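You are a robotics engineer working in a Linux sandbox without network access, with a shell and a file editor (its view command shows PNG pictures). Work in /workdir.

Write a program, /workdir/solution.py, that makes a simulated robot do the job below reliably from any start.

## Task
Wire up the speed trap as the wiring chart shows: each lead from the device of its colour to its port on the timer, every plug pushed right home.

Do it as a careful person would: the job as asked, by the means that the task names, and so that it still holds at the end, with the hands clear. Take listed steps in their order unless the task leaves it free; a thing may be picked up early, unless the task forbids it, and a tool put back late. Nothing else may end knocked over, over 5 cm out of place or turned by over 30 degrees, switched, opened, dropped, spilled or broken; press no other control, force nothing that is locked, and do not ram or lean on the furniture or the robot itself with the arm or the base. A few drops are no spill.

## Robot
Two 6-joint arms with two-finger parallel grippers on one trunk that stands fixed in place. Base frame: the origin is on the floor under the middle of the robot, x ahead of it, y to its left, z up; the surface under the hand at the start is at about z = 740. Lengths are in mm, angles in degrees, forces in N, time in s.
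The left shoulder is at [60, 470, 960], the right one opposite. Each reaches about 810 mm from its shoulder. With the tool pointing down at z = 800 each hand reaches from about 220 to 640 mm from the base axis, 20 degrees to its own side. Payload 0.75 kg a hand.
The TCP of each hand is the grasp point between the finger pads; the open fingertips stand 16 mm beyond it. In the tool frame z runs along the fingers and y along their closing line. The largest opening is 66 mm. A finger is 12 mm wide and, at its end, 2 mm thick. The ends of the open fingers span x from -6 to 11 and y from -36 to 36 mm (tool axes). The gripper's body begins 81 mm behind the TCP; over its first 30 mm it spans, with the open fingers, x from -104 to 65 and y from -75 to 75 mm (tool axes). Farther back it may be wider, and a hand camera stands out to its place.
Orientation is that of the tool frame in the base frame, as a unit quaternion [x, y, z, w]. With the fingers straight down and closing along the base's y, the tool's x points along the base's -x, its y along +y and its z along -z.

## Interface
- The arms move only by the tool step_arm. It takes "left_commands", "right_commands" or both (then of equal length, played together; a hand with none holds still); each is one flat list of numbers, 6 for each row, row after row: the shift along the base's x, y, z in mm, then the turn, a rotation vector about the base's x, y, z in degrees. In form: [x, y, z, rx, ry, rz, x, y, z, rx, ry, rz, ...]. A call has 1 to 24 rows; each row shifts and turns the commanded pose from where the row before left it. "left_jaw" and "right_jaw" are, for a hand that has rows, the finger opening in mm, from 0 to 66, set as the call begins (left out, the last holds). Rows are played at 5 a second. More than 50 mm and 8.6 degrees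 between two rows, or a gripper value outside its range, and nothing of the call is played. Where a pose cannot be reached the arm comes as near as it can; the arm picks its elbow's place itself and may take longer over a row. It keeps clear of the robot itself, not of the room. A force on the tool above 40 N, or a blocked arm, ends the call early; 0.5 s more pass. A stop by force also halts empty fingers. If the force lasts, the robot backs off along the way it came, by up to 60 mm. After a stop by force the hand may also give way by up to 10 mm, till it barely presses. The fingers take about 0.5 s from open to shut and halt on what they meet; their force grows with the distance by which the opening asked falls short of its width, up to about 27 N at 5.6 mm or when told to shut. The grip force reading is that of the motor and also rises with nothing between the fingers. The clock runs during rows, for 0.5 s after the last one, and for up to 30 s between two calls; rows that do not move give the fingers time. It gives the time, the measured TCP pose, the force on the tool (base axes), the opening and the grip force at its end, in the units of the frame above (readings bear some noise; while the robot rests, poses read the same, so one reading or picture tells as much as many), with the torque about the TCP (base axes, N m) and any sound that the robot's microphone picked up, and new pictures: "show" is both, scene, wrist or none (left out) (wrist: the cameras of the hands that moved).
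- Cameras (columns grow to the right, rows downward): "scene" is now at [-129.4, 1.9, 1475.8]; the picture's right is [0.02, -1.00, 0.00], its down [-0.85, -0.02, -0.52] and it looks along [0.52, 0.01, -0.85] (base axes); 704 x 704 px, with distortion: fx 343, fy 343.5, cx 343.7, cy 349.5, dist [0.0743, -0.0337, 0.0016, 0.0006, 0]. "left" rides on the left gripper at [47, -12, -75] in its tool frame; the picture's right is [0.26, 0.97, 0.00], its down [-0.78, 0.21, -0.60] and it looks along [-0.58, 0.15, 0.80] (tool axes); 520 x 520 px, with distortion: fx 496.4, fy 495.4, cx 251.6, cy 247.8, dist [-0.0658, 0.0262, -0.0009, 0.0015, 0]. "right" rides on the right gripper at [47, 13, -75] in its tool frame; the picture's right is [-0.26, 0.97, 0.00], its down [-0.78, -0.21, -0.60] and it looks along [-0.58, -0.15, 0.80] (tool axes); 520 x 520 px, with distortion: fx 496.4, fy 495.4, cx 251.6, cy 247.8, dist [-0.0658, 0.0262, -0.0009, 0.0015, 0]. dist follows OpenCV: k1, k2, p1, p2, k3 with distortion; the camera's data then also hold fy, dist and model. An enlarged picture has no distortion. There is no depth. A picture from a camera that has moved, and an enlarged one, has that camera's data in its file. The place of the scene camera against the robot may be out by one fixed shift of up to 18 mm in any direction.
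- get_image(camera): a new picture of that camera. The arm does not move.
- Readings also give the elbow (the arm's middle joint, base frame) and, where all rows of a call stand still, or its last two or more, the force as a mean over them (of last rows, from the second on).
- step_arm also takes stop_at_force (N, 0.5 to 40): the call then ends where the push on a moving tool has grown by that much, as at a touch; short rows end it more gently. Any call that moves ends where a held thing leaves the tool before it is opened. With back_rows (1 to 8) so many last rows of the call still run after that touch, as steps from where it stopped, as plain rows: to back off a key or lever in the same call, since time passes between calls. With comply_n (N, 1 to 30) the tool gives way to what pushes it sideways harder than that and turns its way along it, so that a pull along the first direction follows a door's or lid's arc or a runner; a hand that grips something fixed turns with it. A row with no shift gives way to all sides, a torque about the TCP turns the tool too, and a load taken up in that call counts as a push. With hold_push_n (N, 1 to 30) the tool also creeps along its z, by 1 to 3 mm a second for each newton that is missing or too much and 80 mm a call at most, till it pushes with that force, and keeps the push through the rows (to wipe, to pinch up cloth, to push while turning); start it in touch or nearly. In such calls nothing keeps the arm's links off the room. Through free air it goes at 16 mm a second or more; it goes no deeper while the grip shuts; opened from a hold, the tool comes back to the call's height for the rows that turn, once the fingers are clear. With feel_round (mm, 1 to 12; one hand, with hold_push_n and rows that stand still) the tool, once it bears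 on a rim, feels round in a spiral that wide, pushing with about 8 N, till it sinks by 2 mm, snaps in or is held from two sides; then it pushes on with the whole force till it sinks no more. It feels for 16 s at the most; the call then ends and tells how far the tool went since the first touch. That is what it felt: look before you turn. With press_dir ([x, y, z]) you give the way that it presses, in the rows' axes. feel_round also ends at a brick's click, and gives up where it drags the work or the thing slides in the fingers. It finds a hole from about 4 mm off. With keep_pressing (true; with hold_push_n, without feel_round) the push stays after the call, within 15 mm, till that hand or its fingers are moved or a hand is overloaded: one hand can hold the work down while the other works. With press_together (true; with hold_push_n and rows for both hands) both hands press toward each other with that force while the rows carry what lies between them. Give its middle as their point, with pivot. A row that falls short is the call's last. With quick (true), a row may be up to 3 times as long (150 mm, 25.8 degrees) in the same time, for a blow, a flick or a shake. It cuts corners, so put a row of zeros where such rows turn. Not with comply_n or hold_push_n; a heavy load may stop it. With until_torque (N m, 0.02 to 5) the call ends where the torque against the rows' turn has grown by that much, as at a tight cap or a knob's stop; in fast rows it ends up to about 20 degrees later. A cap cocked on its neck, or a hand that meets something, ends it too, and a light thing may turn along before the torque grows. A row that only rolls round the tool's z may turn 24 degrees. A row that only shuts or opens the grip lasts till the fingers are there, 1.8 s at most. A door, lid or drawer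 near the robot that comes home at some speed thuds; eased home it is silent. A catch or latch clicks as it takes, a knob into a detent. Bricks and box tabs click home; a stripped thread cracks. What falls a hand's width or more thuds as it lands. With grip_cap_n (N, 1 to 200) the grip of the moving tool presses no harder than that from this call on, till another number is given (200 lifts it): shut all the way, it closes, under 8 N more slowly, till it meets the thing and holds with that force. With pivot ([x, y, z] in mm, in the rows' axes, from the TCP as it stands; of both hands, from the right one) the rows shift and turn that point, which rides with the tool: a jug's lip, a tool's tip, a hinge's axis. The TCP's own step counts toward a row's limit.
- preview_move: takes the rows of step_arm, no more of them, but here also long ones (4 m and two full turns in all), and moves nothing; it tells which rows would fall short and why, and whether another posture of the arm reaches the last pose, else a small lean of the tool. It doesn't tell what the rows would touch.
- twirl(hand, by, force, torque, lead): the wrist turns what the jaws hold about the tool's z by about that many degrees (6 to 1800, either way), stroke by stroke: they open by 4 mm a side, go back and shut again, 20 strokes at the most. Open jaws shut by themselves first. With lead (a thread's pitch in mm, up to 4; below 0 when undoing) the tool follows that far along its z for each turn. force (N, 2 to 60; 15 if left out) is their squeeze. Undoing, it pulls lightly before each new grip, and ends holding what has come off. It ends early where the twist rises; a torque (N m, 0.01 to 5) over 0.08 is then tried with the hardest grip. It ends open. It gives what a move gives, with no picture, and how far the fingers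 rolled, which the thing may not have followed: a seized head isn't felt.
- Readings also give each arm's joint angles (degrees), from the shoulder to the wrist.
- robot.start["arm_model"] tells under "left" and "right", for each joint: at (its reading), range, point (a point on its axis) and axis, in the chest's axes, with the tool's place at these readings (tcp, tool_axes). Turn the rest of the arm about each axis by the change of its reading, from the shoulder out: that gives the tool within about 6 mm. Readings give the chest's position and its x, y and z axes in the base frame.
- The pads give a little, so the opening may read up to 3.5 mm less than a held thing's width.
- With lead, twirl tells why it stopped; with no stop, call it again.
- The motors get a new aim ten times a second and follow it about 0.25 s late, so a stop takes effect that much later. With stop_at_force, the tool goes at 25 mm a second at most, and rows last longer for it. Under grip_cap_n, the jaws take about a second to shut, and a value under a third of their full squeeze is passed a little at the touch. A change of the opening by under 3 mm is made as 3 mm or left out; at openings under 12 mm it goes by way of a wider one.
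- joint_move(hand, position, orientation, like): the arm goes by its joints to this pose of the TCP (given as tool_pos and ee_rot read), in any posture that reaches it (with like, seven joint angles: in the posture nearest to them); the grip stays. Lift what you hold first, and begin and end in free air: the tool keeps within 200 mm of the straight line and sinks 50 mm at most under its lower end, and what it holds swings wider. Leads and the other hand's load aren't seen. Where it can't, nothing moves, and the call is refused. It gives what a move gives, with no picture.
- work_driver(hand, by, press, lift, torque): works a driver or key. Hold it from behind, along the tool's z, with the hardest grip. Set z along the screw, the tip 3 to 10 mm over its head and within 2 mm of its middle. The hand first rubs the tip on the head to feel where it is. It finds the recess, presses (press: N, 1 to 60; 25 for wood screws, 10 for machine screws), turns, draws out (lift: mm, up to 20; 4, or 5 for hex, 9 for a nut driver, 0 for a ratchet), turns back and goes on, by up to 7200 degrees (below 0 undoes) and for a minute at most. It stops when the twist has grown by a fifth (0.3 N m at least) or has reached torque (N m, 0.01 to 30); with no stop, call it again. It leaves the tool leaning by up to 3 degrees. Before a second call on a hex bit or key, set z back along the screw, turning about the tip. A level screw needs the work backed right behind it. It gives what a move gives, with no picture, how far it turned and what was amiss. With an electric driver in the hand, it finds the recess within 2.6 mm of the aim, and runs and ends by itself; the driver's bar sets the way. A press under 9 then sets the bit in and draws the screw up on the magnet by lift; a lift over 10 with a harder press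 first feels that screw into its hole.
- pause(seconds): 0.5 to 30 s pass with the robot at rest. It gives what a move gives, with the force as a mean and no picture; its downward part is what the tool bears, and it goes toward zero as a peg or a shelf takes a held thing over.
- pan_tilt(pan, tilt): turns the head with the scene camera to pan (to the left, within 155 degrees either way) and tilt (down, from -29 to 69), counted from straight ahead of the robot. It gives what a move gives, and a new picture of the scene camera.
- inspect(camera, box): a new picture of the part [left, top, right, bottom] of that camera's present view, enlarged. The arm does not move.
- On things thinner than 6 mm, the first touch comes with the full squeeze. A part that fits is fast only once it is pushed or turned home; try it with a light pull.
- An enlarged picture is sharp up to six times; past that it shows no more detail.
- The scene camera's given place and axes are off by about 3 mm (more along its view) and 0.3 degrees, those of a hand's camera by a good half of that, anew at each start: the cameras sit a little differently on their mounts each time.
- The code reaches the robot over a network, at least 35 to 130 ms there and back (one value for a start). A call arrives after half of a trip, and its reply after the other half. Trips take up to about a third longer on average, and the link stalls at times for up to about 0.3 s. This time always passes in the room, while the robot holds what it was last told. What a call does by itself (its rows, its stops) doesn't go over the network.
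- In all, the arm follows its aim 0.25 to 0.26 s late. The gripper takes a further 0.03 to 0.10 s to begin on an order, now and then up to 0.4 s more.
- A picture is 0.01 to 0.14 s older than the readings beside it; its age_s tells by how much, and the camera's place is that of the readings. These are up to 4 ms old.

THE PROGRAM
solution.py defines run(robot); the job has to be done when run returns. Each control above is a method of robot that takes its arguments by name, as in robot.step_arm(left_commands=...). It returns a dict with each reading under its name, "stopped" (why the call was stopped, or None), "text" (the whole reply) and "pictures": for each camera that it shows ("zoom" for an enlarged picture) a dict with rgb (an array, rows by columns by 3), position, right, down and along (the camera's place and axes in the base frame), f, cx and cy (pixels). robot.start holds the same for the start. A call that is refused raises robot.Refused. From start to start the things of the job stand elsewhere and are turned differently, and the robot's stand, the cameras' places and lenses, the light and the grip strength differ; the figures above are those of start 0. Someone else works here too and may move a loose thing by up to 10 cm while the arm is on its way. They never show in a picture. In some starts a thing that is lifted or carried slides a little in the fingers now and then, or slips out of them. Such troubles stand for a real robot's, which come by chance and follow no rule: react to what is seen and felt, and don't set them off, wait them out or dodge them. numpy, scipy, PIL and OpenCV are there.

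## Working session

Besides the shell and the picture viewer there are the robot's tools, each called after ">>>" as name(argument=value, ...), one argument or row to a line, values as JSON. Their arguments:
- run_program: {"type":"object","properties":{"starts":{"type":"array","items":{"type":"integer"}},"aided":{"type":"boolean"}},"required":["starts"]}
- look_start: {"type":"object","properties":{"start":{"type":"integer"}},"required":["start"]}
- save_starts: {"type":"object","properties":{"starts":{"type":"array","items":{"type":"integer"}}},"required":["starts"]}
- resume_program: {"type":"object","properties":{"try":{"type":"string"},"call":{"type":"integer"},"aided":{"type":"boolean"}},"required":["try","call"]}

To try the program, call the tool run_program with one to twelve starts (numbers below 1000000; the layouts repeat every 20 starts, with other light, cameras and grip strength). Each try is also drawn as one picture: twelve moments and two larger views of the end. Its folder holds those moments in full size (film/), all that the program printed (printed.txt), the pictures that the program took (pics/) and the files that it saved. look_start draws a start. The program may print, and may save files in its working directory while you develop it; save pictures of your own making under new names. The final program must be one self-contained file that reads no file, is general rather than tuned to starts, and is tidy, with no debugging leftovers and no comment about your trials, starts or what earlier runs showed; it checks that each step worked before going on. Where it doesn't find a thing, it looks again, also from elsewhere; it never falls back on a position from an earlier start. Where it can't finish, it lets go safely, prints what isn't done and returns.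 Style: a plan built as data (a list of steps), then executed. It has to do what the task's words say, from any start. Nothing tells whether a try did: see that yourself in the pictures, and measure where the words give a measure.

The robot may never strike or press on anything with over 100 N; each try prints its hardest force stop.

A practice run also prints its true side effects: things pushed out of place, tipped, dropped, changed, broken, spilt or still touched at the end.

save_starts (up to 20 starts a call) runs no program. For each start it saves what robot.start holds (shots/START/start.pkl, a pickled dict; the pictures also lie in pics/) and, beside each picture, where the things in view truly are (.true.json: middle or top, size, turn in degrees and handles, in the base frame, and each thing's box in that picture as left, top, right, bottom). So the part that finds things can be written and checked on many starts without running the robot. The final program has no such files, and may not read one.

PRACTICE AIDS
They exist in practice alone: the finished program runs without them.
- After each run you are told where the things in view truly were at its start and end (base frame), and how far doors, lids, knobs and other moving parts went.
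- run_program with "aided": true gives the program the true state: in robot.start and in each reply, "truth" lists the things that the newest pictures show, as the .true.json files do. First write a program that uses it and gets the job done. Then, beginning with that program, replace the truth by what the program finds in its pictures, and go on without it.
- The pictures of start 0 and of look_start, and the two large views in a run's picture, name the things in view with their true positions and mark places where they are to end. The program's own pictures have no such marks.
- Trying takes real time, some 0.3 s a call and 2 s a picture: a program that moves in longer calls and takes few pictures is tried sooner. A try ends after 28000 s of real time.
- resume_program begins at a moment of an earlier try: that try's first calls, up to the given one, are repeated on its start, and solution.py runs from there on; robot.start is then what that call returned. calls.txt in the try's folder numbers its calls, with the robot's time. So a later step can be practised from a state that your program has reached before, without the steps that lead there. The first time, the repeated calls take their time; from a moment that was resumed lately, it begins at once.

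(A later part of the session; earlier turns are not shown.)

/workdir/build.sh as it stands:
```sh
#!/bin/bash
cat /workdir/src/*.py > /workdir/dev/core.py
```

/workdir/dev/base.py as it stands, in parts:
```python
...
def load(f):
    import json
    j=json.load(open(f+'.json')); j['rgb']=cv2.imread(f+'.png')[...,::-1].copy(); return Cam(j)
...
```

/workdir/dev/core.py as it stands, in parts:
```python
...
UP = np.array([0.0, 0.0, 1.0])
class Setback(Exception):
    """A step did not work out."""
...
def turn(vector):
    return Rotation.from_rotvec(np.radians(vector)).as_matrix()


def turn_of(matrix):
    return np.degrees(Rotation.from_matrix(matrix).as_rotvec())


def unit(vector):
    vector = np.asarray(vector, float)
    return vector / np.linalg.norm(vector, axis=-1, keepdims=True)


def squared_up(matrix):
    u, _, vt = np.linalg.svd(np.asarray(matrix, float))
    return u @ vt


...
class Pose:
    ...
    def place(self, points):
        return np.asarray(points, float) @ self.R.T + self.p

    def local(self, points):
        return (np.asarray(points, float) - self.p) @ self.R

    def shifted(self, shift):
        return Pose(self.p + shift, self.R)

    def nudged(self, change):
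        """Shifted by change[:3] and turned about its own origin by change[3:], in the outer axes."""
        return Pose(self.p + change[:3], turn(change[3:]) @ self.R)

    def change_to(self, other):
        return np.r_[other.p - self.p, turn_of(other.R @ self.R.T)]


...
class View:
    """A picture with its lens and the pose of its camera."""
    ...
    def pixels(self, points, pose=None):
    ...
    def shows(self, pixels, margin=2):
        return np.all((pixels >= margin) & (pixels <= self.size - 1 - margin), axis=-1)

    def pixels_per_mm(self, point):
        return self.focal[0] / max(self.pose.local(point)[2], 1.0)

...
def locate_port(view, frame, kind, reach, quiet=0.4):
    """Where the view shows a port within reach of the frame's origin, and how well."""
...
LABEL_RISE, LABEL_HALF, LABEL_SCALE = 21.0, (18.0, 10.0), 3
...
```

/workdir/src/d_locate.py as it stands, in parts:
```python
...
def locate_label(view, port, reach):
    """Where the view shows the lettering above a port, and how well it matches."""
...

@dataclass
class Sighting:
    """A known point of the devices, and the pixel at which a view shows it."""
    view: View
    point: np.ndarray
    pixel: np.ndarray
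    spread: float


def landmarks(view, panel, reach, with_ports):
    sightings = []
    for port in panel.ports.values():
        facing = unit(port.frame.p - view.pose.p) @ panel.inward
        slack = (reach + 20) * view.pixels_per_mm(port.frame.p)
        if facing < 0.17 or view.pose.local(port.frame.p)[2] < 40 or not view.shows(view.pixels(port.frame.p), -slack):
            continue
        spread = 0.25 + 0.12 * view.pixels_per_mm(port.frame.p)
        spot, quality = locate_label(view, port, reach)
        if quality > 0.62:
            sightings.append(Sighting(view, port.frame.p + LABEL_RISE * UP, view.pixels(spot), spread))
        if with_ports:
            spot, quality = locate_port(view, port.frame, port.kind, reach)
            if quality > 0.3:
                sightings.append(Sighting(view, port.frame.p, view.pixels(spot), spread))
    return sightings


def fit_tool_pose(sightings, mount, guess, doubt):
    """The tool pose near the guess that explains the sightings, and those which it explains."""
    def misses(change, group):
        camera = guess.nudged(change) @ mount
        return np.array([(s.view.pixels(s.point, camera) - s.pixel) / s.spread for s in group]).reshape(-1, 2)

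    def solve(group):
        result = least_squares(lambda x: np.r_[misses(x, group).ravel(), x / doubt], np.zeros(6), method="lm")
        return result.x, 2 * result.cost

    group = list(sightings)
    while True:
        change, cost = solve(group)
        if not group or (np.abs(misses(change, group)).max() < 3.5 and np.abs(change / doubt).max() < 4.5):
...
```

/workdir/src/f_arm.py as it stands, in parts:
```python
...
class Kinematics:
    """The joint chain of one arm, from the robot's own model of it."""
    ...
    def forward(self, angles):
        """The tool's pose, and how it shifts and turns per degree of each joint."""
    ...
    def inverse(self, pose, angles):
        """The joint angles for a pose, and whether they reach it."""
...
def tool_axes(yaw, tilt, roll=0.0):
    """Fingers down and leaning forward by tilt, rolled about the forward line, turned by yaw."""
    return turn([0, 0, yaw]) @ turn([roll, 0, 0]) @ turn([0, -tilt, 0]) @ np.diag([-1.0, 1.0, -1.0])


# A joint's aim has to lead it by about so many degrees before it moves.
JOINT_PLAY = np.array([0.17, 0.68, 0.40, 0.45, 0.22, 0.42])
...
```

View /workdir/tmp/a.png

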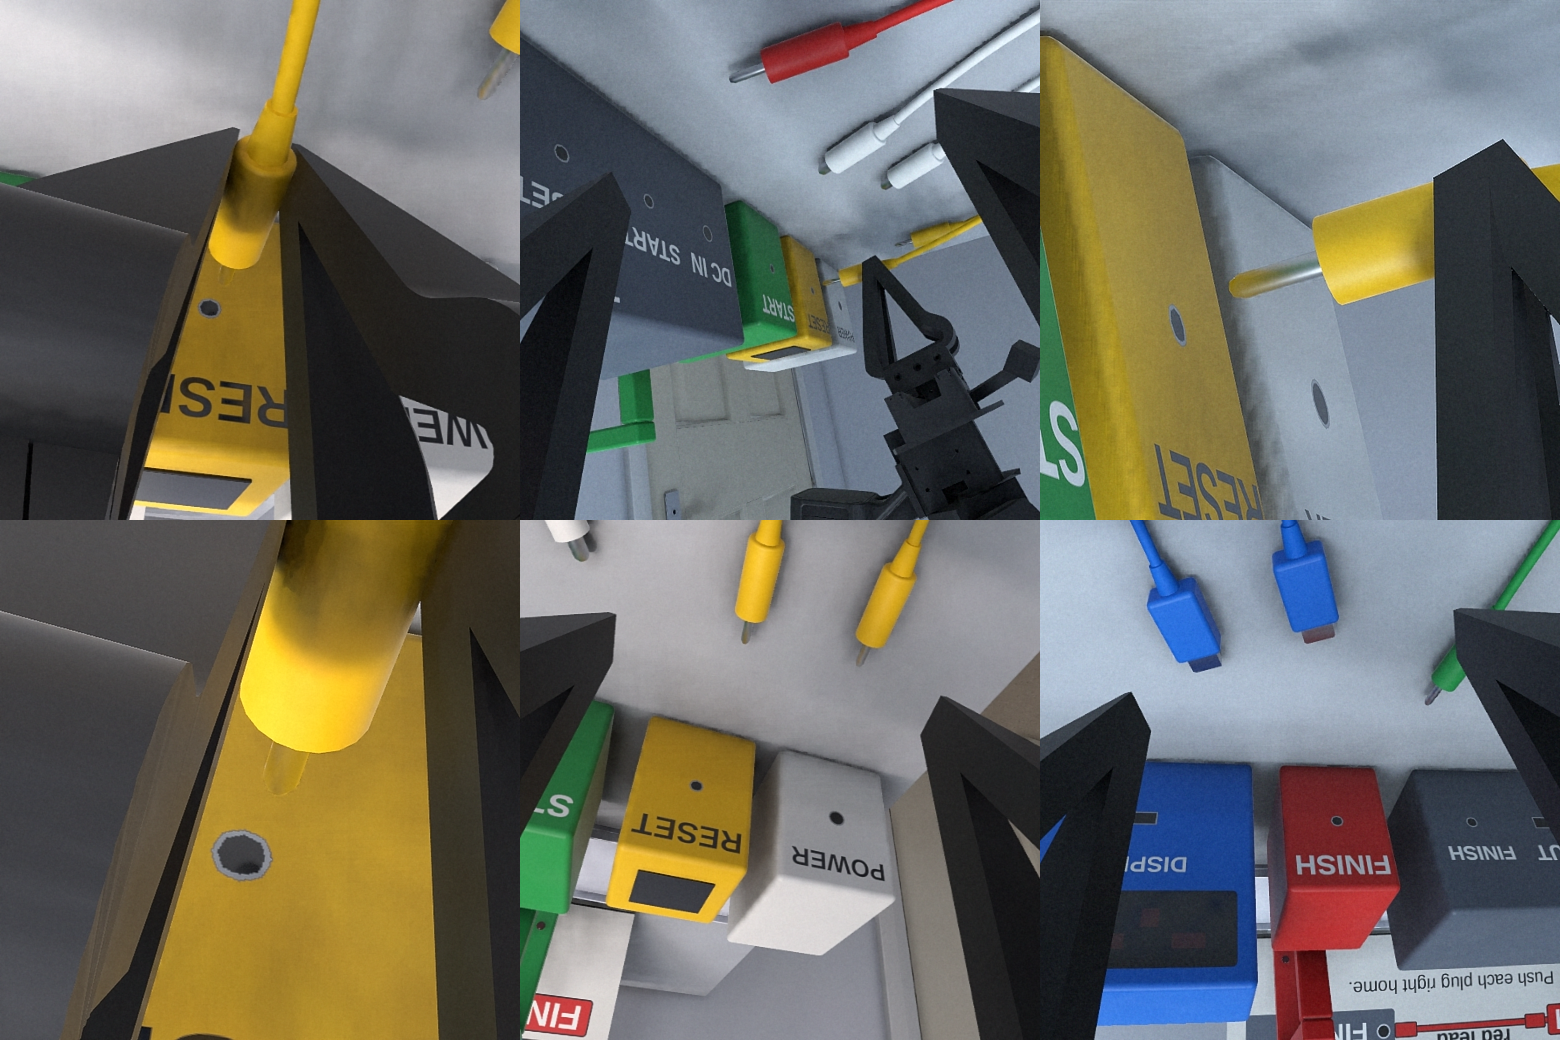

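```bash
cd /workdir
python3 - <<'E'
s=open('src/d_locate.py').read()
a=s.index('@dataclass\nclass Sighting')
s=s[:a]+'''@dataclass
class Sighting:
    """A known point of the devices, the pixel at which a view shows it, and that pixel's error."""
    point: np.ndarray
    pixel: np.ndarray
    spread: float


def landmarks(view, panel, covariance):
    """Labels and ports, each looked for as far round its place as the camera's pose is in doubt."""
    sightings = []
    for port in panel.ports.values():
        sight = port.frame.p - view.pose.p
        facing, scale = unit(sight) @ panel.inward, view.pixels_per_mm(port.frame.p)
        if facing < 0.17 or view.pose.local(port.frame.p)[2] < 40:
            continue
        sway = np.cross(unit(sight), np.r_[np.eye(3), np.radians(np.cross(np.eye(3), sight))])
        reach = min(2.0 + 2.5 * math.sqrt(np.trace(sway.T @ covariance @ sway)) / facing, 48.0)
        if not view.shows(view.pixels(port.frame.p), -(reach + 20) * scale):
            continue
        spread = 0.25 + 0.12 * scale
        spot, quality = locate_label(view, port, reach)
        if quality > 0.62:
            sightings.append(Sighting(port.frame.p + LABEL_RISE * UP, view.pixels(spot), spread))
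        if reach < 10:
            spot, quality = locate_port(view, port.frame, port.kind, reach)
            if quality > 0.3:
                sightings.append(Sighting(port.frame.p, view.pixels(spot), spread))
    return sightings


def fit_camera(view, sightings, guess, covariance):
    """The change of the guessed pose that explains the sightings, its covariance, and how many it explains."""
    root = np.linalg.cholesky(covariance)

    def misses(x, group):
        camera = guess.nudged(root @ x)
        return np.ravel([(view.pixels(s.point, camera) - s.pixel) / s.spread for s in group])

    def solve(group):
        return least_squares(lambda x: np.r_[misses(x, group), x], np.zeros(6), method="lm")

    group = list(sightings)
    while True:
        result = solve(group)
        if not group or np.abs(result.fun).max() < 3.5:
            return root @ result.x, root @ np.linalg.solve(result.jac.T @ result.jac, root.T), len(group)
        group = min((group[:i] + group[i + 1:] for i in range(len(group))), key=lambda rest: solve(rest).cost)


def locate_camera(view, panel, covariance):
    """Moves the view to where the devices show its camera to be. Returns as fit_camera does."""
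    guess, known = view.pose, covariance
    for _ in range(3):
        change, known, count = fit_camera(view, landmarks(view, panel, known), guess, covariance)
        view.pose = guess.nudged(change)
    return change, known, count


'''
open('src/d_locate.py','w').write(s)
s=open('src/f_arm.py').read()
a=s.index("# A joint's aim has to lead")
s=s[:a]+'''class Calibration:
    """What an arm's readings are off by: joint angles, the arm's place, and its camera's seat."""

    PRIOR = np.array([1.2, 0.8, 0.8, 2.8, 2.0, 2.5] + [12.0] * 3 + [1.3] * 3 + [0.2] * 3)
    UNEXPLAINED = np.array([0.5] * 3 + [0.15] * 3)

    def __init__(self, chain, mount):
        self.chain, self.mount = chain, mount
        self.mean, self.covariance = np.zeros(len(self.PRIOR)), np.diag(self.PRIOR ** 2)

    def tool(self, angles):
        return self.chain.forward(angles + self.mean[:6])[0].shifted(self.mean[6:9])

    def angles(self, tool, near):
        angles, reached = self.chain.inverse(tool.shifted(-self.mean[6:9]), near + self.mean[:6])
        return angles - self.mean[:6], reached

    @property
    def seat(self):
        return self.mount @ Pose(self.mean[9:12], turn(self.mean[12:]))

    def learn(self, view, angles, panel):
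        tool, jacobian = self.chain.forward(angles + self.mean[:6])
        camera = tool @ self.seat
        jacobian[:3] += np.radians(np.cross(jacobian[3:].T, camera.p - tool.p)).T
        effects = np.hstack([jacobian, np.eye(6, 3), np.kron(np.eye(2), camera.R)])
        before = effects @ self.covariance @ effects.T + np.diag(self.UNEXPLAINED ** 2)
        change, after, count = locate_camera(view, panel, before)
        if count >= 2:
            gain = np.linalg.solve(before, effects @ self.covariance).T
            self.mean = self.mean + gain @ change
            self.covariance = self.covariance - gain @ (before - after) @ gain.T
        return count


# A sliding joint trails its aim by about so many degrees.
JOINT_DRAG = np.array([0.12, 0.78, 0.28, 0.1, 0.15, 0.1])
STILL = np.zeros(6)


class Arm:
    """One arm: its readings, its commanded pose and its true pose."""

    def __init__(self, robot, side):
        self.robot, self.side = robot, side
        self.sign = 1 if side == "left" else -1
        start = robot.start
        chest = Pose(np.array(start["chest position"]), squared_up(np.array(start["chest axes"]).T))
        self.chain = Kinematics(start["arm_model"][side], chest)
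        self.take(start)
        self.aim = self.read
        self.sag = np.zeros(6)
        self.fit = Calibration(self.chain, self.read.inverse() @ View(start["pictures"][side]).pose)

    def take(self, reply):
        self.read = Pose(np.array(reply[f"{self.side}_tool_pos"], float),
                         Rotation.from_quat(reply[f"{self.side}_ee_rot"]).as_matrix())
        rounded = np.array(reply[f"{self.side}_joint angles"])[self.chain.joints]
        tool, jacobian = self.chain.forward(rounded)
        self.angles = rounded + np.linalg.solve(jacobian.T @ jacobian + np.eye(6), jacobian.T @ tool.change_to(self.read))
        self.force = np.array(reply[f"{self.side}_ft_force"], float)
        self.width = reply[f"{self.side}_gripper_width"]

    @property
    def pose(self):
        return self.fit.tool(self.angles)

    def view(self, picture):
        view = View(picture)
        self.angles = self.chain.inverse(view.pose @ self.fit.mount.inverse(), self.angles)[0]
        view.pose = self.pose @ self.fit.seat
        return view

    def look(self):
        return self.view(self.robot.get_image(camera=self.side)["pictures"][self.side])

    def rows_to(self, angles, speed):
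        aim = self.chain.forward(angles + self.sag)[0]
        change, self.aim = self.aim.change_to(aim), aim
        count = max(1, math.ceil(np.linalg.norm(change[:3]) / speed), math.ceil(np.linalg.norm(change[3:]) / 7))
        return [change / count] * count

    def play(self, rows, jaw=None, **options):
        if jaw is not None:
            options[f"{self.side}_jaw"] = float(jaw)
        for first in range(0, len(rows), 24):
            flat = [float(value) for row in rows[first:first + 24] for value in row]
            reply = self.robot.step_arm(**{f"{self.side}_commands": flat}, **options)
            self.take(reply)
            if "commanded pose is now the measured" in reply["text"]:
                self.aim = self.read
                break
        return reply

    def learn_sag(self, before, led, trust):
        """Each joint that has slid shows how far below its aim it rests."""
        moved, lag = self.angles - before, led + self.sag - self.angles
        seen = np.where(np.abs(moved) > 0.08, lag - np.sign(moved) * JOINT_DRAG,
                        np.clip(self.sag, lag - JOINT_DRAG - 0.1, lag + JOINT_DRAG + 0.1))
        self.sag += trust * (seen - self.sag)

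    def go(self, *poses, speed=40.0, jaw=None, rest=1, **options):
        """Moves through true poses, each joint's aim leading it by its drag, and rests there."""
        rows, goal = [], self.angles
        for pose in poses:
            before, (goal, reached) = goal, self.fit.angles(pose, goal)
            if not reached:
                raise Setback(f"the {self.side} hand cannot reach there")
            led = goal + JOINT_DRAG * np.clip((goal - before) / 0.1, -1, 1)
            rows += self.rows_to(led, speed)
        reply = self.play(rows + [STILL] * rest, jaw, **options)
        if not reply["stopped"]:
            self.learn_sag(before, led, 0.8)
        return reply

    def relax(self):
        self.play(self.rows_to(self.angles, 40.0))

    def glide(self, point, goal, axes=None, trust=0.4):
        """A small step of a point of the tool. Without axes the wrist, which moves in jerks, keeps its aim."""
        before, tool = self.angles, self.pose
        jacobian = self.chain.forward(before + self.fit.mean[:6])[1]
        jacobian[:3] += np.radians(np.cross(jacobian[3:].T, tool.R @ point)).T
        if axes is None:
            step = np.r_[np.linalg.solve(jacobian[:3, :3], goal - tool.place(point)), np.zeros(3)]
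        else:
            step = np.linalg.solve(jacobian, np.r_[goal - tool.place(point), turn_of(axes @ tool.R.T)])
        led = before + step + JOINT_DRAG * np.clip(step / 0.05, -1, 1) * [1, 1, 1, 0, 0, 0]
        if axes is None:
            led[3:] = (self.chain.inverse(self.aim, before)[0] - self.sag)[3:]
        reply = self.play(self.rows_to(led, 40.0))
        self.learn_sag(before, led, trust * np.array([1, 1, 1, 0, 0, 0]))
        return reply


'''
open('src/f_arm.py','w').write(s)
E
./build.sh
cat > solution.py <<'E'
import sys; sys.path.insert(0,'/workdir/dev')
from off import *
def run(robot):
    rng=np.random.default_rng(1); log=[]
    for side,ys in (('left',[370,200,20]),('right',[-220,-60])):
        A=Arm(robot,side); tip=np.array([-30,0,19.])
        for y in ys:
          R=tool_axes(0,16)
          for mode in ('A','B','A','B'):
            P=np.array([470,y,830.])+rng.uniform(-3,3,3)
            at=lambda d: Pose(P+[d,0,0]-R@tip,R)
            A.go(at(-35).shifted([0,0,15]),jaw=30); A.go(at(-20),speed=10); E=[A.pose.place(tip)-P]
            A.go(at(-12),speed=5); E.append(A.pose.place(tip)-P)
            for d in (-9,-7,-5,-3.5,-2,-.5,1,2.5):
                A.glide(tip,P+[d,0,0],R if mode=='A' or d<-6 else None); E.append(A.pose.place(tip)-P)
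            log.append((side,y,mode,np.array(E),turn_of(A.pose.R@R.T),A.sag.copy()))
        A.go(Pose(np.array([300,A.sign*400,950.]),tool_axes(0,15)))
    pickle.dump(log,open('log.pkl','wb'))
E
cat > tmp/t8.py <<'E'
import sys; sys.path.insert(0,'dev')
from off import *
log=sum((pickle.load(open(f,'rb')) for f in glob.glob(sys.argv[1]+'*/log.pkl')),[])
for side,y,mode,E,r,sag in log[:20]: print(side[0],y,mode,'x',E[-5:,0].round(1),'y',E[:,1].round(1),'z',E[:,2].round(1),r.round(1))
for m in sorted({l[2] for l in log}):
    L=np.array([np.hypot(l[3][:,1],l[3][:,2]) for l in log if l[2]==m]); print(m,'rms',np.sqrt((L**2).mean(0)),'max',L.max(0))
E
```

```text
(no output)
```

>>> run_program(
  starts=[1,2],
)

```text
start 1: the program ran to its end; ended at 214 s after 222 calls; force stops 0; side effects: none; picture: runs/016_start1/film.png
truly, at the start (base frame, mm): white lead middle [344.0, 193.0, 742.0]; white plug middle [460.0, 217.0, 746.0], turned -90.0 degrees; white plug middle [461.0, 171.0, 746.0], turned -90.0 degrees; green lead middle [318.0, -48.0, 743.0]; green plug middle [431.0, 4.0, 746.0], turned -73.0 degrees; green plug middle [432.0, -36.0, 746.0], turned -73.0 degrees; yellow lead middle [354.0, 260.0, 742.0]; yellow plug middle [466.0, 308.0, 746.0], turned -78.0 degrees; yellow plug middle [475.0, 263.0, 746.0], turned -78.0 degrees; blue lead middle [377.0, -97.0, 744.0]; blue plug middle [494.0, -87.0, 746.0], turned -94.0 degrees; blue plug middle [492.0, -132.0, 746.0], turned -98.0 degrees; red lead middle [361.0, 82.0, 742.0]; red plug middle [483.0, 89.0, 746.0], turned -98.0 degrees; red plug middle [476.0, 43.0, 746.0], turned -98.0 degrees
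truly, at the end (base frame, mm): white lead middle [344.0, 193.0, 742.0]; white plug middle [460.0, 217.0, 746.0], turned -90.0 degrees; white plug middle [461.0, 171.0, 746.0], turned -90.0 degrees; green lead middle [318.0, -48.0, 743.0]; green plug middle [431.0, 4.0, 746.0], turned -73.0 degrees; green plug middle [432.0, -36.0, 746.0], turned -73.0 degrees; yellow lead middle [354.0, 260.0, 742.0]; yellow plug middle [466.0, 308.0, 746.0], turned -78.0 degrees; yellow plug middle [475.0, 263.0, 746.0], turned -78.0 degrees; blue lead middle [377.0, -97.0, 744.0]; blue plug middle [494.0, -87.0, 746.0], turned -94.0 degrees; blue plug middle [492.0, -132.0, 746.0], turned -98.0 degrees; red lead middle [361.0, 82.0, 742.0]; red plug middle [483.0, 89.0, 746.0], turned -98.0 degrees; red plug middle [476.0, 43.0, 746.0], turned -98.0 degrees

start 2: the program ran to its end; ended at 212 s after 222 calls; force stops 0; side effects: none; picture: runs/016_start2/film.png
truly, at the start (base frame, mm): white lead middle [284.0, 173.0, 742.0]; white plug middle [397.0, 210.0, 746.0], turned -83.0 degrees; white plug middle [403.0, 164.0, 746.0], turned -83.0 degrees; green lead middle [270.0, -46.0, 742.0]; green plug middle [391.0, -37.0, 746.0], turned -97.0 degrees; green plug middle [386.0, -83.0, 746.0], turned -97.0 degrees; yellow lead middle [290.0, 260.0, 742.0]; yellow plug middle [406.0, 294.0, 746.0], turned -85.0 degrees; yellow plug middle [410.0, 248.0, 746.0], turned -85.0 degrees; blue lead middle [324.0, -196.0, 742.0]; blue plug middle [432.0, -146.0, 746.0], turned -76.0 degrees; blue plug middle [443.0, -191.0, 746.0], turned -76.0 degrees; red lead middle [314.0, 89.0, 742.0]; red plug middle [435.0, 95.0, 746.0], turned -98.0 degrees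; red plug middle [429.0, 49.0, 746.0], turned -98.0 degrees
truly, at the end (base frame, mm): white lead middle [284.0, 173.0, 742.0]; white plug middle [397.0, 210.0, 746.0], turned -83.0 degrees; white plug middle [403.0, 164.0, 746.0], turned -83.0 degrees; green lead middle [270.0, -46.0, 742.0]; green plug middle [391.0, -37.0, 746.0], turned -97.0 degrees; green plug middle [386.0, -83.0, 746.0], turned -97.0 degrees; yellow lead middle [290.0, 260.0, 742.0]; yellow plug middle [406.0, 294.0, 746.0], turned -85.0 degrees; yellow plug middle [410.0, 248.0, 746.0], turned -85.0 degrees; blue lead middle [324.0, -196.0, 742.0]; blue plug middle [432.0, -146.0, 746.0], turned -76.0 degrees; blue plug middle [443.0, -191.0, 746.0], turned -76.0 degrees; red lead middle [314.0, 89.0, 742.0]; red plug middle [435.0, 95.0, 746.0], turned -98.0 degrees; red plug middle [429.0, 49.0, 746.0], turned -98.0 degrees; red t-shirt middle [683.0, -398.0, 772.0], its own corners (two of the hem, then the upper outer ends) [[604.0, -403.0, 741.0], [676.0, -394.0, 741.0], [733.0, -497.0, 741.0], [628.0, -322.0, 741.0]], the middle of its top edge [767.0, -420.0, 745.0], 20% lying open
```

```bash
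cd /workdir && python3 tmp/t8.py runs/016 | sed 's/  */ /g'
```

```text
l 370 A x [-4.6 -1.2 -1.2 -0.6 0.9] y [ 1.1 0.9 0.7 -1. -0.1 0.6 -1.4 0.1 -0.4 0.6] z [-10.1 -0.7 -6.9 -1. 0.1 -3. 0.1 -1.4 -1.1 -2.3] [ 0. 0.3 -0.3]
l 370 B x [-3.4 -1.9 -1.5 1.9 2.9] y [-0.7 1.4 0.1 -0.9 -0.4 -1.1 -1.5 -0.8 -0.7 -0.2] z [-4.3 0.6 -0.6 -0.8 -1.2 0.4 0.2 0. 0.6 -0.3] [-0. -0.3 0.4]
l 370 A x [-4.4 -2.8 -0.6 0.2 1.9] y [ 1.6 0.3 -0.4 0.3 -0.3 -0.7 -0.4 0.1 0. -0.1] z [-3.4 -0.6 -0.7 -0.3 -0.2 -1.1 -0.9 -0.1 -0.1 -0.3] [-0.1 0.2 0.2]
l 370 B x [-4. -2. -1.1 2. 3.9] y [ 0.4 0. 0. -0.2 -0. 0.1 -0.6 0.3 -1.1 -1.4] z [-3. -1.2 0.2 0.5 -0.4 -0. 0.1 -0.9 -0.5 2. ] [-0. -0.8 0.1]
l 200 A x [-4.3 -2. -1.1 0.6 3. ] y [ 1. -0.1 -0.5 0.4 -0.4 0.1 0.8 0.1 0. 0.3] z [-0.3 -0.5 0.2 -1. -0.2 0. 0.3 0. 0. -0.6] [ 0. 0.1 -0.1]
l 200 B x [-4. -2.4 -0.9 0.5 2.6] y [ 0.8 1. -0.6 -0.7 -0.4 0.3 0. 0.4 1.2 0.6] z [-0.8 -1.1 0. 0. 0.2 -0.2 0. -0.9 -0. 0.3] [-0.5 -0.5 0.7]
l 200 A x [-3. -1.7 -0.8 0.5 1.7] y [ 0.9 0.9 -0.3 -0.2 0. -1.3 -0.3 -0.7 -0.4 -0.2] z [-0.7 -1.2 -0.7 -0.3 -1.4 -0.2 -0.1 -0.2 -0.3 0.4] [-0.3 0.1 0.1]
l 200 B x [-3.4 -1.5 -0.5 0.6 2.4] y [ 1.9 -0.1 0.4 0. -0.2 -0.5 -0.5 -0.6 0.2 0.7] z [-0.8 -1.3 0.3 -0.4 -0.7 0.5 0.6 0.7 0.2 -0.2] [-0.6 -0.4 0.7]
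l 20 A x [-3.7 -2. -1.5 0.9 2.4] y [ 1.8 -0.4 1.3 1.4 0.9 0.4 0.6 1.3 1.7 0.7] z [ 0.4 -1.3 -0.2 -0.4 0.6 0.6 0.4 0.2 0.1 -0.8] [ 0.3 -0. 0. ]
l 20 B x [-3.1 -3.1 -1.9 -0.2 2.8] y [ 3.1 0.2 1.2 -0.5 -1.1 -0.2 0. 0.3 -0.5 -0.8] z [ 0.8 0.5 0.4 -0.8 0.9 0.6 -0.2 -0.7 -0.1 0.1] [-0.7 -0.6 0.8]
l 20 A x [-3.2 -3.1 -1.3 0.3 1.2] y [ 2.6 1. -0.3 -0.9 -0.3 1.3 1. -0.2 0.4 2.1] z [ 2. 0.3 0.1 0.2 2. -1.6 -1.3 0.6 -0.4 -3.4] [ 0.5 0.6 -0.1]
l 20 B x [-3.4 -0.9 -0.1 2.2 2.4] y [ 0.7 0.4 0.2 0.7 0.5 -0.5 -1. -1. -0.2 -0. ] z [ 0.9 -0.1 0.3 -0. -0.1 0.3 0.3 0.1 0.1 0. ] [-0.8 -0.2 1. ]
r -220 A x [-4. -2.2 -1.3 0.9 2.8] y [-1.3 -0.2 -0.1 -0. -0.1 -1.6 -0.2 0.5 0.2 0.3] z [-6.2 -0.4 -0.3 0.8 -0.5 -0.4 -0.3 0.3 -0.5 1.3] [-0.1 0.1 -0. ]
r -220 B x [-3.3 -1.6 -1.4 0.8 2.8] y [-2.1 -0.4 -1. -0.1 0.6 0.3 1.1 0.7 0.1 0.8] z [-2.5 -0.9 0.4 -0.6 0.8 -0.6 1.5 -1. -0.8 0.6] [ 0.2 -0.4 -0.5]
r -220 A x [-2.8 -2.3 -0.1 1. 3. ] y [-1.9 -0.3 -0.2 1. 1.4 0.7 1. 0.7 1.4 0.7] z [-2.1 -0.6 -0.4 -0.3 -0.4 -0.3 0.4 0.7 0. 0.5] [ 0.2 -0.1 -0.1]
r -220 B x [-3.5 -3.1 -1.1 1. 1.8] y [-2.7 -1.9 0.7 0.8 1.3 -0.2 -0.5 0.9 1.8 0.6] z [-1.1 -1.6 0.6 -0.7 0.6 -0.5 -0.7 -0.5 0.1 -0.9] [ 0.3 -0.4 -0.6]
r -60 A x [-3.8 -0.4 0.5 1. 2.6] y [-2.1 0.8 -0.5 -1. -0.5 -0.1 -1.1 -0.1 0.1 -0.4] z [-1.2 0.2 0.6 0.2 0.1 -0.3 0.3 0.2 0. -0.4] [-0.2 -0.2 0.1]
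r -60 B x [-2.5 -2.2 -0.3 0.1 2.1] y [-1.5 0.4 0. 0.2 0.4 -0.2 0.5 0.9 1. 0.4] z [ 1.1 -0.2 -0.2 -0.3 -0.5 1.1 1.2 0.5 -0. 0.5] [ 0.3 -0.2 -0.7]
r -60 A x [-3.6 -1.9 0.2 1.2 2.7] y [-1. -2. -0.2 0.2 0.7 0.4 0.4 0.3 0.7 0.2] z [ 0.6 -0.9 0. -0.1 0.2 0.2 -0.4 -0.7 -0.7 -0.1] [ 0.1 -0.1 -0.1]
r -60 B x [-4.4 -2. -0.1 0.9 2.6] y [-2.3 -1.1 -0.9 1.2 0.6 1.3 0.1 2.1 0.1 0.5] z [ 1.9 0.6 -0.9 0.3 0.2 -0. -0.2 0.7 0.6 -0.2] [ 0.3 -0.4 -0.6]
A rms [3.77 1.2 1.69 0.89 1.03 1.34 1.05 1. 1.1 1.35] max [10.14 2.37 6.92 1.5 1.99 3.08 1.69 1.97 2.37 3.98]
B rms [2.72 1.25 0.94 0.72 0.9 0.78 0.91 1.02 0.9 0.98] max [4.4 2.46 2.31 1.19 1.68 1.4 1.9 2.18 1.84 2.37]
```

```bash
cd /workdir && cat > solution.py <<'E'
import sys; sys.path.insert(0,'/workdir/dev')
from off import *
def run(robot):
    rng=np.random.default_rng(int(robot.start['left_tool_pos'][0]*10)); log=[]
    for side in ('left','right'):
        A=Arm(robot,side); n=0
        while n<14:
            P=np.array([rng.uniform(300,440),A.sign*rng.uniform(-30,380),rng.uniform(835,850)]); yaw,tilt,roll=rng.uniform(-20,30)*A.sign,rng.uniform(14,22),0
            q,ok=A.fit.angles(Pose(P,tool_axes(yaw,tilt,roll)),A.angles)
            if not ok or q[2]<48 or q[4]<18: continue
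            n+=1
            for k in range(5):
                b=A.angles.copy(); sp=30 if k==0 else rng.choice([3,10])
                try: A.go(Pose(P+rng.uniform(-10,10,3),tool_axes(yaw+rng.uniform(-1,1),tilt+rng.uniform(-1,1),roll)),speed=sp,jaw=30)
                except Setback: continue
                log.append((side,k,sp,b,A.angles.copy(),A.chain.inverse(A.aim,A.angles)[0],A.chain.forward(A.angles)[1],A.force.copy(),A.read))
        A.go(Pose(np.array([300,A.sign*420,950.]),tool_axes(0,15)))
    pickle.dump(log,open('log.pkl','wb'))
E
cat > tmp/t9.py <<'E'
import sys; sys.path.insert(0,'dev')
from off import *
for f in sorted(glob.glob(sys.argv[1]+'*/log.pkl')):
  log=pickle.load(open(f,'rb'))
  for sd in ('left','right'):
    L=[l for l in log if l[0]==sd]
    b,q,c,J=(np.array([l[i] for l in L]) for i in (3,4,5,6)); print(f,sd,len(L))
    for j in range(6):
        k=np.abs(q-b)[:,j]>.4; s=np.sign(q-b)[k,j]; lag=(c-q)[k,j]; g=J[k,2,j]; g0=g.mean()
        X=np.c_[np.ones(k.sum()),g-g0,s,s*(g-g0)]
        if j==0: X=X[:,[0,2]]
        x=np.linalg.lstsq(X,lag,rcond=None)[0]; x2=np.linalg.lstsq(np.c_[np.ones(k.sum()),s],lag,rcond=None)[0]
        print('  j',j,'n',k.sum(),'g %.1f+-%.1f'%(g0,g.std()),x,'res %.2f'%(lag-X@x).std(),'plain %.2f'%(lag-np.c_[np.ones(k.sum()),s]@x2).std())
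E
```

```text
(no output)
```

>>> run_program(
  starts=[1,2,34],
)

```text
start 1: the program ran to its end; ended at 255 s after 142 calls; force stops 0; side effects: none; picture: runs/017_start1/film.png
truly, at the start (base frame, mm): white lead middle [344.0, 193.0, 742.0]; white plug middle [460.0, 217.0, 746.0], turned -90.0 degrees; white plug middle [461.0, 171.0, 746.0], turned -90.0 degrees; green lead middle [318.0, -48.0, 743.0]; green plug middle [431.0, 4.0, 746.0], turned -73.0 degrees; green plug middle [432.0, -36.0, 746.0], turned -73.0 degrees; yellow lead middle [354.0, 260.0, 742.0]; yellow plug middle [466.0, 308.0, 746.0], turned -78.0 degrees; yellow plug middle [475.0, 263.0, 746.0], turned -78.0 degrees; blue lead middle [377.0, -97.0, 744.0]; blue plug middle [494.0, -87.0, 746.0], turned -94.0 degrees; blue plug middle [492.0, -132.0, 746.0], turned -98.0 degrees; red lead middle [361.0, 82.0, 742.0]; red plug middle [483.0, 89.0, 746.0], turned -98.0 degrees; red plug middle [476.0, 43.0, 746.0], turned -98.0 degrees
truly, at the end (base frame, mm): white lead middle [344.0, 193.0, 742.0]; white plug middle [460.0, 217.0, 746.0], turned -90.0 degrees; white plug middle [461.0, 171.0, 746.0], turned -90.0 degrees; green lead middle [318.0, -48.0, 743.0]; green plug middle [431.0, 4.0, 746.0], turned -73.0 degrees; green plug middle [432.0, -36.0, 746.0], turned -73.0 degrees; yellow lead middle [354.0, 260.0, 742.0]; yellow plug middle [466.0, 308.0, 746.0], turned -78.0 degrees; yellow plug middle [475.0, 263.0, 746.0], turned -78.0 degrees; blue lead middle [377.0, -97.0, 744.0]; blue plug middle [494.0, -87.0, 746.0], turned -94.0 degrees; blue plug middle [492.0, -132.0, 746.0], turned -98.0 degrees; red lead middle [361.0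, 82.0, 742.0]; red plug middle [483.0, 89.0, 746.0], turned -98.0 degrees; red plug middle [476.0, 43.0, 746.0], turned -98.0 degrees

start 2: the program ran to its end; ended at 253 s after 142 calls; force stops 0; side effects: none; picture: runs/017_start2/film.png
truly, at the start (base frame, mm): white lead middle [284.0, 173.0, 742.0]; white plug middle [397.0, 210.0, 746.0], turned -83.0 degrees; white plug middle [403.0, 164.0, 746.0], turned -83.0 degrees; green lead middle [270.0, -46.0, 742.0]; green plug middle [391.0, -37.0, 746.0], turned -97.0 degrees; green plug middle [386.0, -83.0, 746.0], turned -97.0 degrees; yellow lead middle [290.0, 260.0, 742.0]; yellow plug middle [406.0, 294.0, 746.0], turned -85.0 degrees; yellow plug middle [410.0, 248.0, 746.0], turned -85.0 degrees; blue lead middle [324.0, -196.0, 742.0]; blue plug middle [432.0, -146.0, 746.0], turned -76.0 degrees; blue plug middle [443.0, -191.0, 746.0], turned -76.0 degrees; red lead middle [314.0, 89.0, 742.0]; red plug middle [435.0, 95.0, 746.0], turned -98.0 degrees; red plug middle [429.0, 49.0, 746.0], turned -98.0 degrees
truly, at the end (base frame, mm): white lead middle [284.0, 173.0, 742.0]; white plug middle [397.0, 210.0, 746.0], turned -83.0 degrees; white plug middle [403.0, 164.0, 746.0], turned -83.0 degrees; green lead middle [270.0, -46.0, 742.0]; green plug middle [391.0, -37.0, 746.0], turned -97.0 degrees; green plug middle [386.0, -83.0, 746.0], turned -97.0 degrees; yellow lead middle [290.0, 260.0, 742.0]; yellow plug middle [406.0, 294.0, 746.0], turned -85.0 degrees; yellow plug middle [410.0, 248.0, 746.0], turned -85.0 degrees; blue lead middle [324.0, -196.0, 742.0]; blue plug middle [432.0, -146.0, 746.0], turned -76.0 degrees; blue plug middle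 [443.0, -191.0, 746.0], turned -76.0 degrees; red lead middle [314.0, 89.0, 742.0]; red plug middle [435.0, 95.0, 746.0], turned -98.0 degrees; red plug middle [429.0, 49.0, 746.0], turned -98.0 degrees; red t-shirt middle [683.0, -398.0, 772.0], its own corners (two of the hem, then the upper outer ends) [[604.0, -403.0, 741.0], [676.0, -394.0, 741.0], [733.0, -497.0, 741.0], [628.0, -322.0, 741.0]], the middle of its top edge [767.0, -420.0, 745.0], 20% lying open

start 34: the simulator could not run this start; take another
```

```bash
cd /workdir && python3 tmp/t9.py runs/017 | sed 's/  */ /g'
```

```text
runs/017_start1/log.pkl left 70
 j 0 n 54 g 0.0+-0.0 [0.05 0.1 ] res 0.20 plain 0.20
 j 1 n 60 g -7.4+-1.4 [ 0.21 0.26 0.72 -0.11] res 0.21 plain 0.45
 j 2 n 67 g -4.8+-0.4 [-1.06 0.44 0.29 -0.04] res 0.29 plain 0.35
 j 3 n 61 g -0.6+-0.1 [ 0.15 -2.24 0.1 -0.05] res 0.31 plain 0.45
 j 4 n 60 g -0.5+-0.3 [ 0.41 -0.55 0.14 -0.1 ] res 0.35 plain 0.39
 j 5 n 60 g -0.0+-0.0 [ -0.03 -4579.97 0.07 701.47] res 0.43 plain 0.46
runs/017_start1/log.pkl right 70
 j 0 n 61 g 0.0+-0.0 [0.14 0.04] res 0.27 plain 0.27
 j 1 n 62 g -6.7+-1.4 [ 1.06 0.38 0.62 -0.13] res 0.25 plain 0.55
 j 2 n 64 g -4.6+-0.4 [-0.78 0.35 0.44 -0.17] res 0.34 plain 0.37
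 j 3 n 55 g -0.5+-0.2 [-0.94 -4.14 0.22 0.15] res 0.51 plain 1.08
 j 4 n 65 g -0.5+-0.3 [-0.25 0.87 0.22 0.01] res 0.43 plain 0.50
 j 5 n 65 g -0.0+-0.0 [ 1.18 -52960.81 0.14 24298.28] res 1.11 plain 1.17
runs/017_start2/log.pkl left 70
 j 0 n 56 g 0.0+-0.0 [-0.17 0.13] res 0.19 plain 0.19
 j 1 n 63 g -7.2+-1.4 [ 0.29 0.29 0.76 -0.09] res 0.23 plain 0.47
 j 2 n 64 g -4.6+-0.4 [-0.84 0.49 0.45 0.04] res 0.23 plain 0.29
 j 3 n 55 g -0.7+-0.3 [-0.02 -2.76 0.24 -0.11] res 0.47 plain 0.90
 j 4 n 60 g -0.3+-0.4 [0.06 0.14 0.19 0.03] res 0.37 plain 0.38
 j 5 n 64 g -0.0+-0.0 [ 0.29 -5412.99 -0.02 5555.96] res 0.87 plain 0.88
runs/017_start2/log.pkl right 70
 j 0 n 54 g 0.0+-0.0 [-0.05 0.1 ] res 0.16 plain 0.16
 j 1 n 53 g -7.8+-1.6 [ 0.13 0.3 0.8 -0.09] res 0.14 plain 0.50
 j 2 n 58 g -4.9+-0.5 [-0.43 0.26 0.39 0.01] res 0.31 plain 0.33
 j 3 n 58 g -0.7+-0.2 [-0.43 -3.21 0.2 0.28] res 0.41 plain 0.82
 j 4 n 58 g -0.4+-0.3 [-0.02 0.19 0.15 -0.09] res 0.38 plain 0.39
 j 5 n 62 g -0.0+-0.0 [ 0.42 -16637.79 0.15 -300.87] res 0.74 plain 0.82
```

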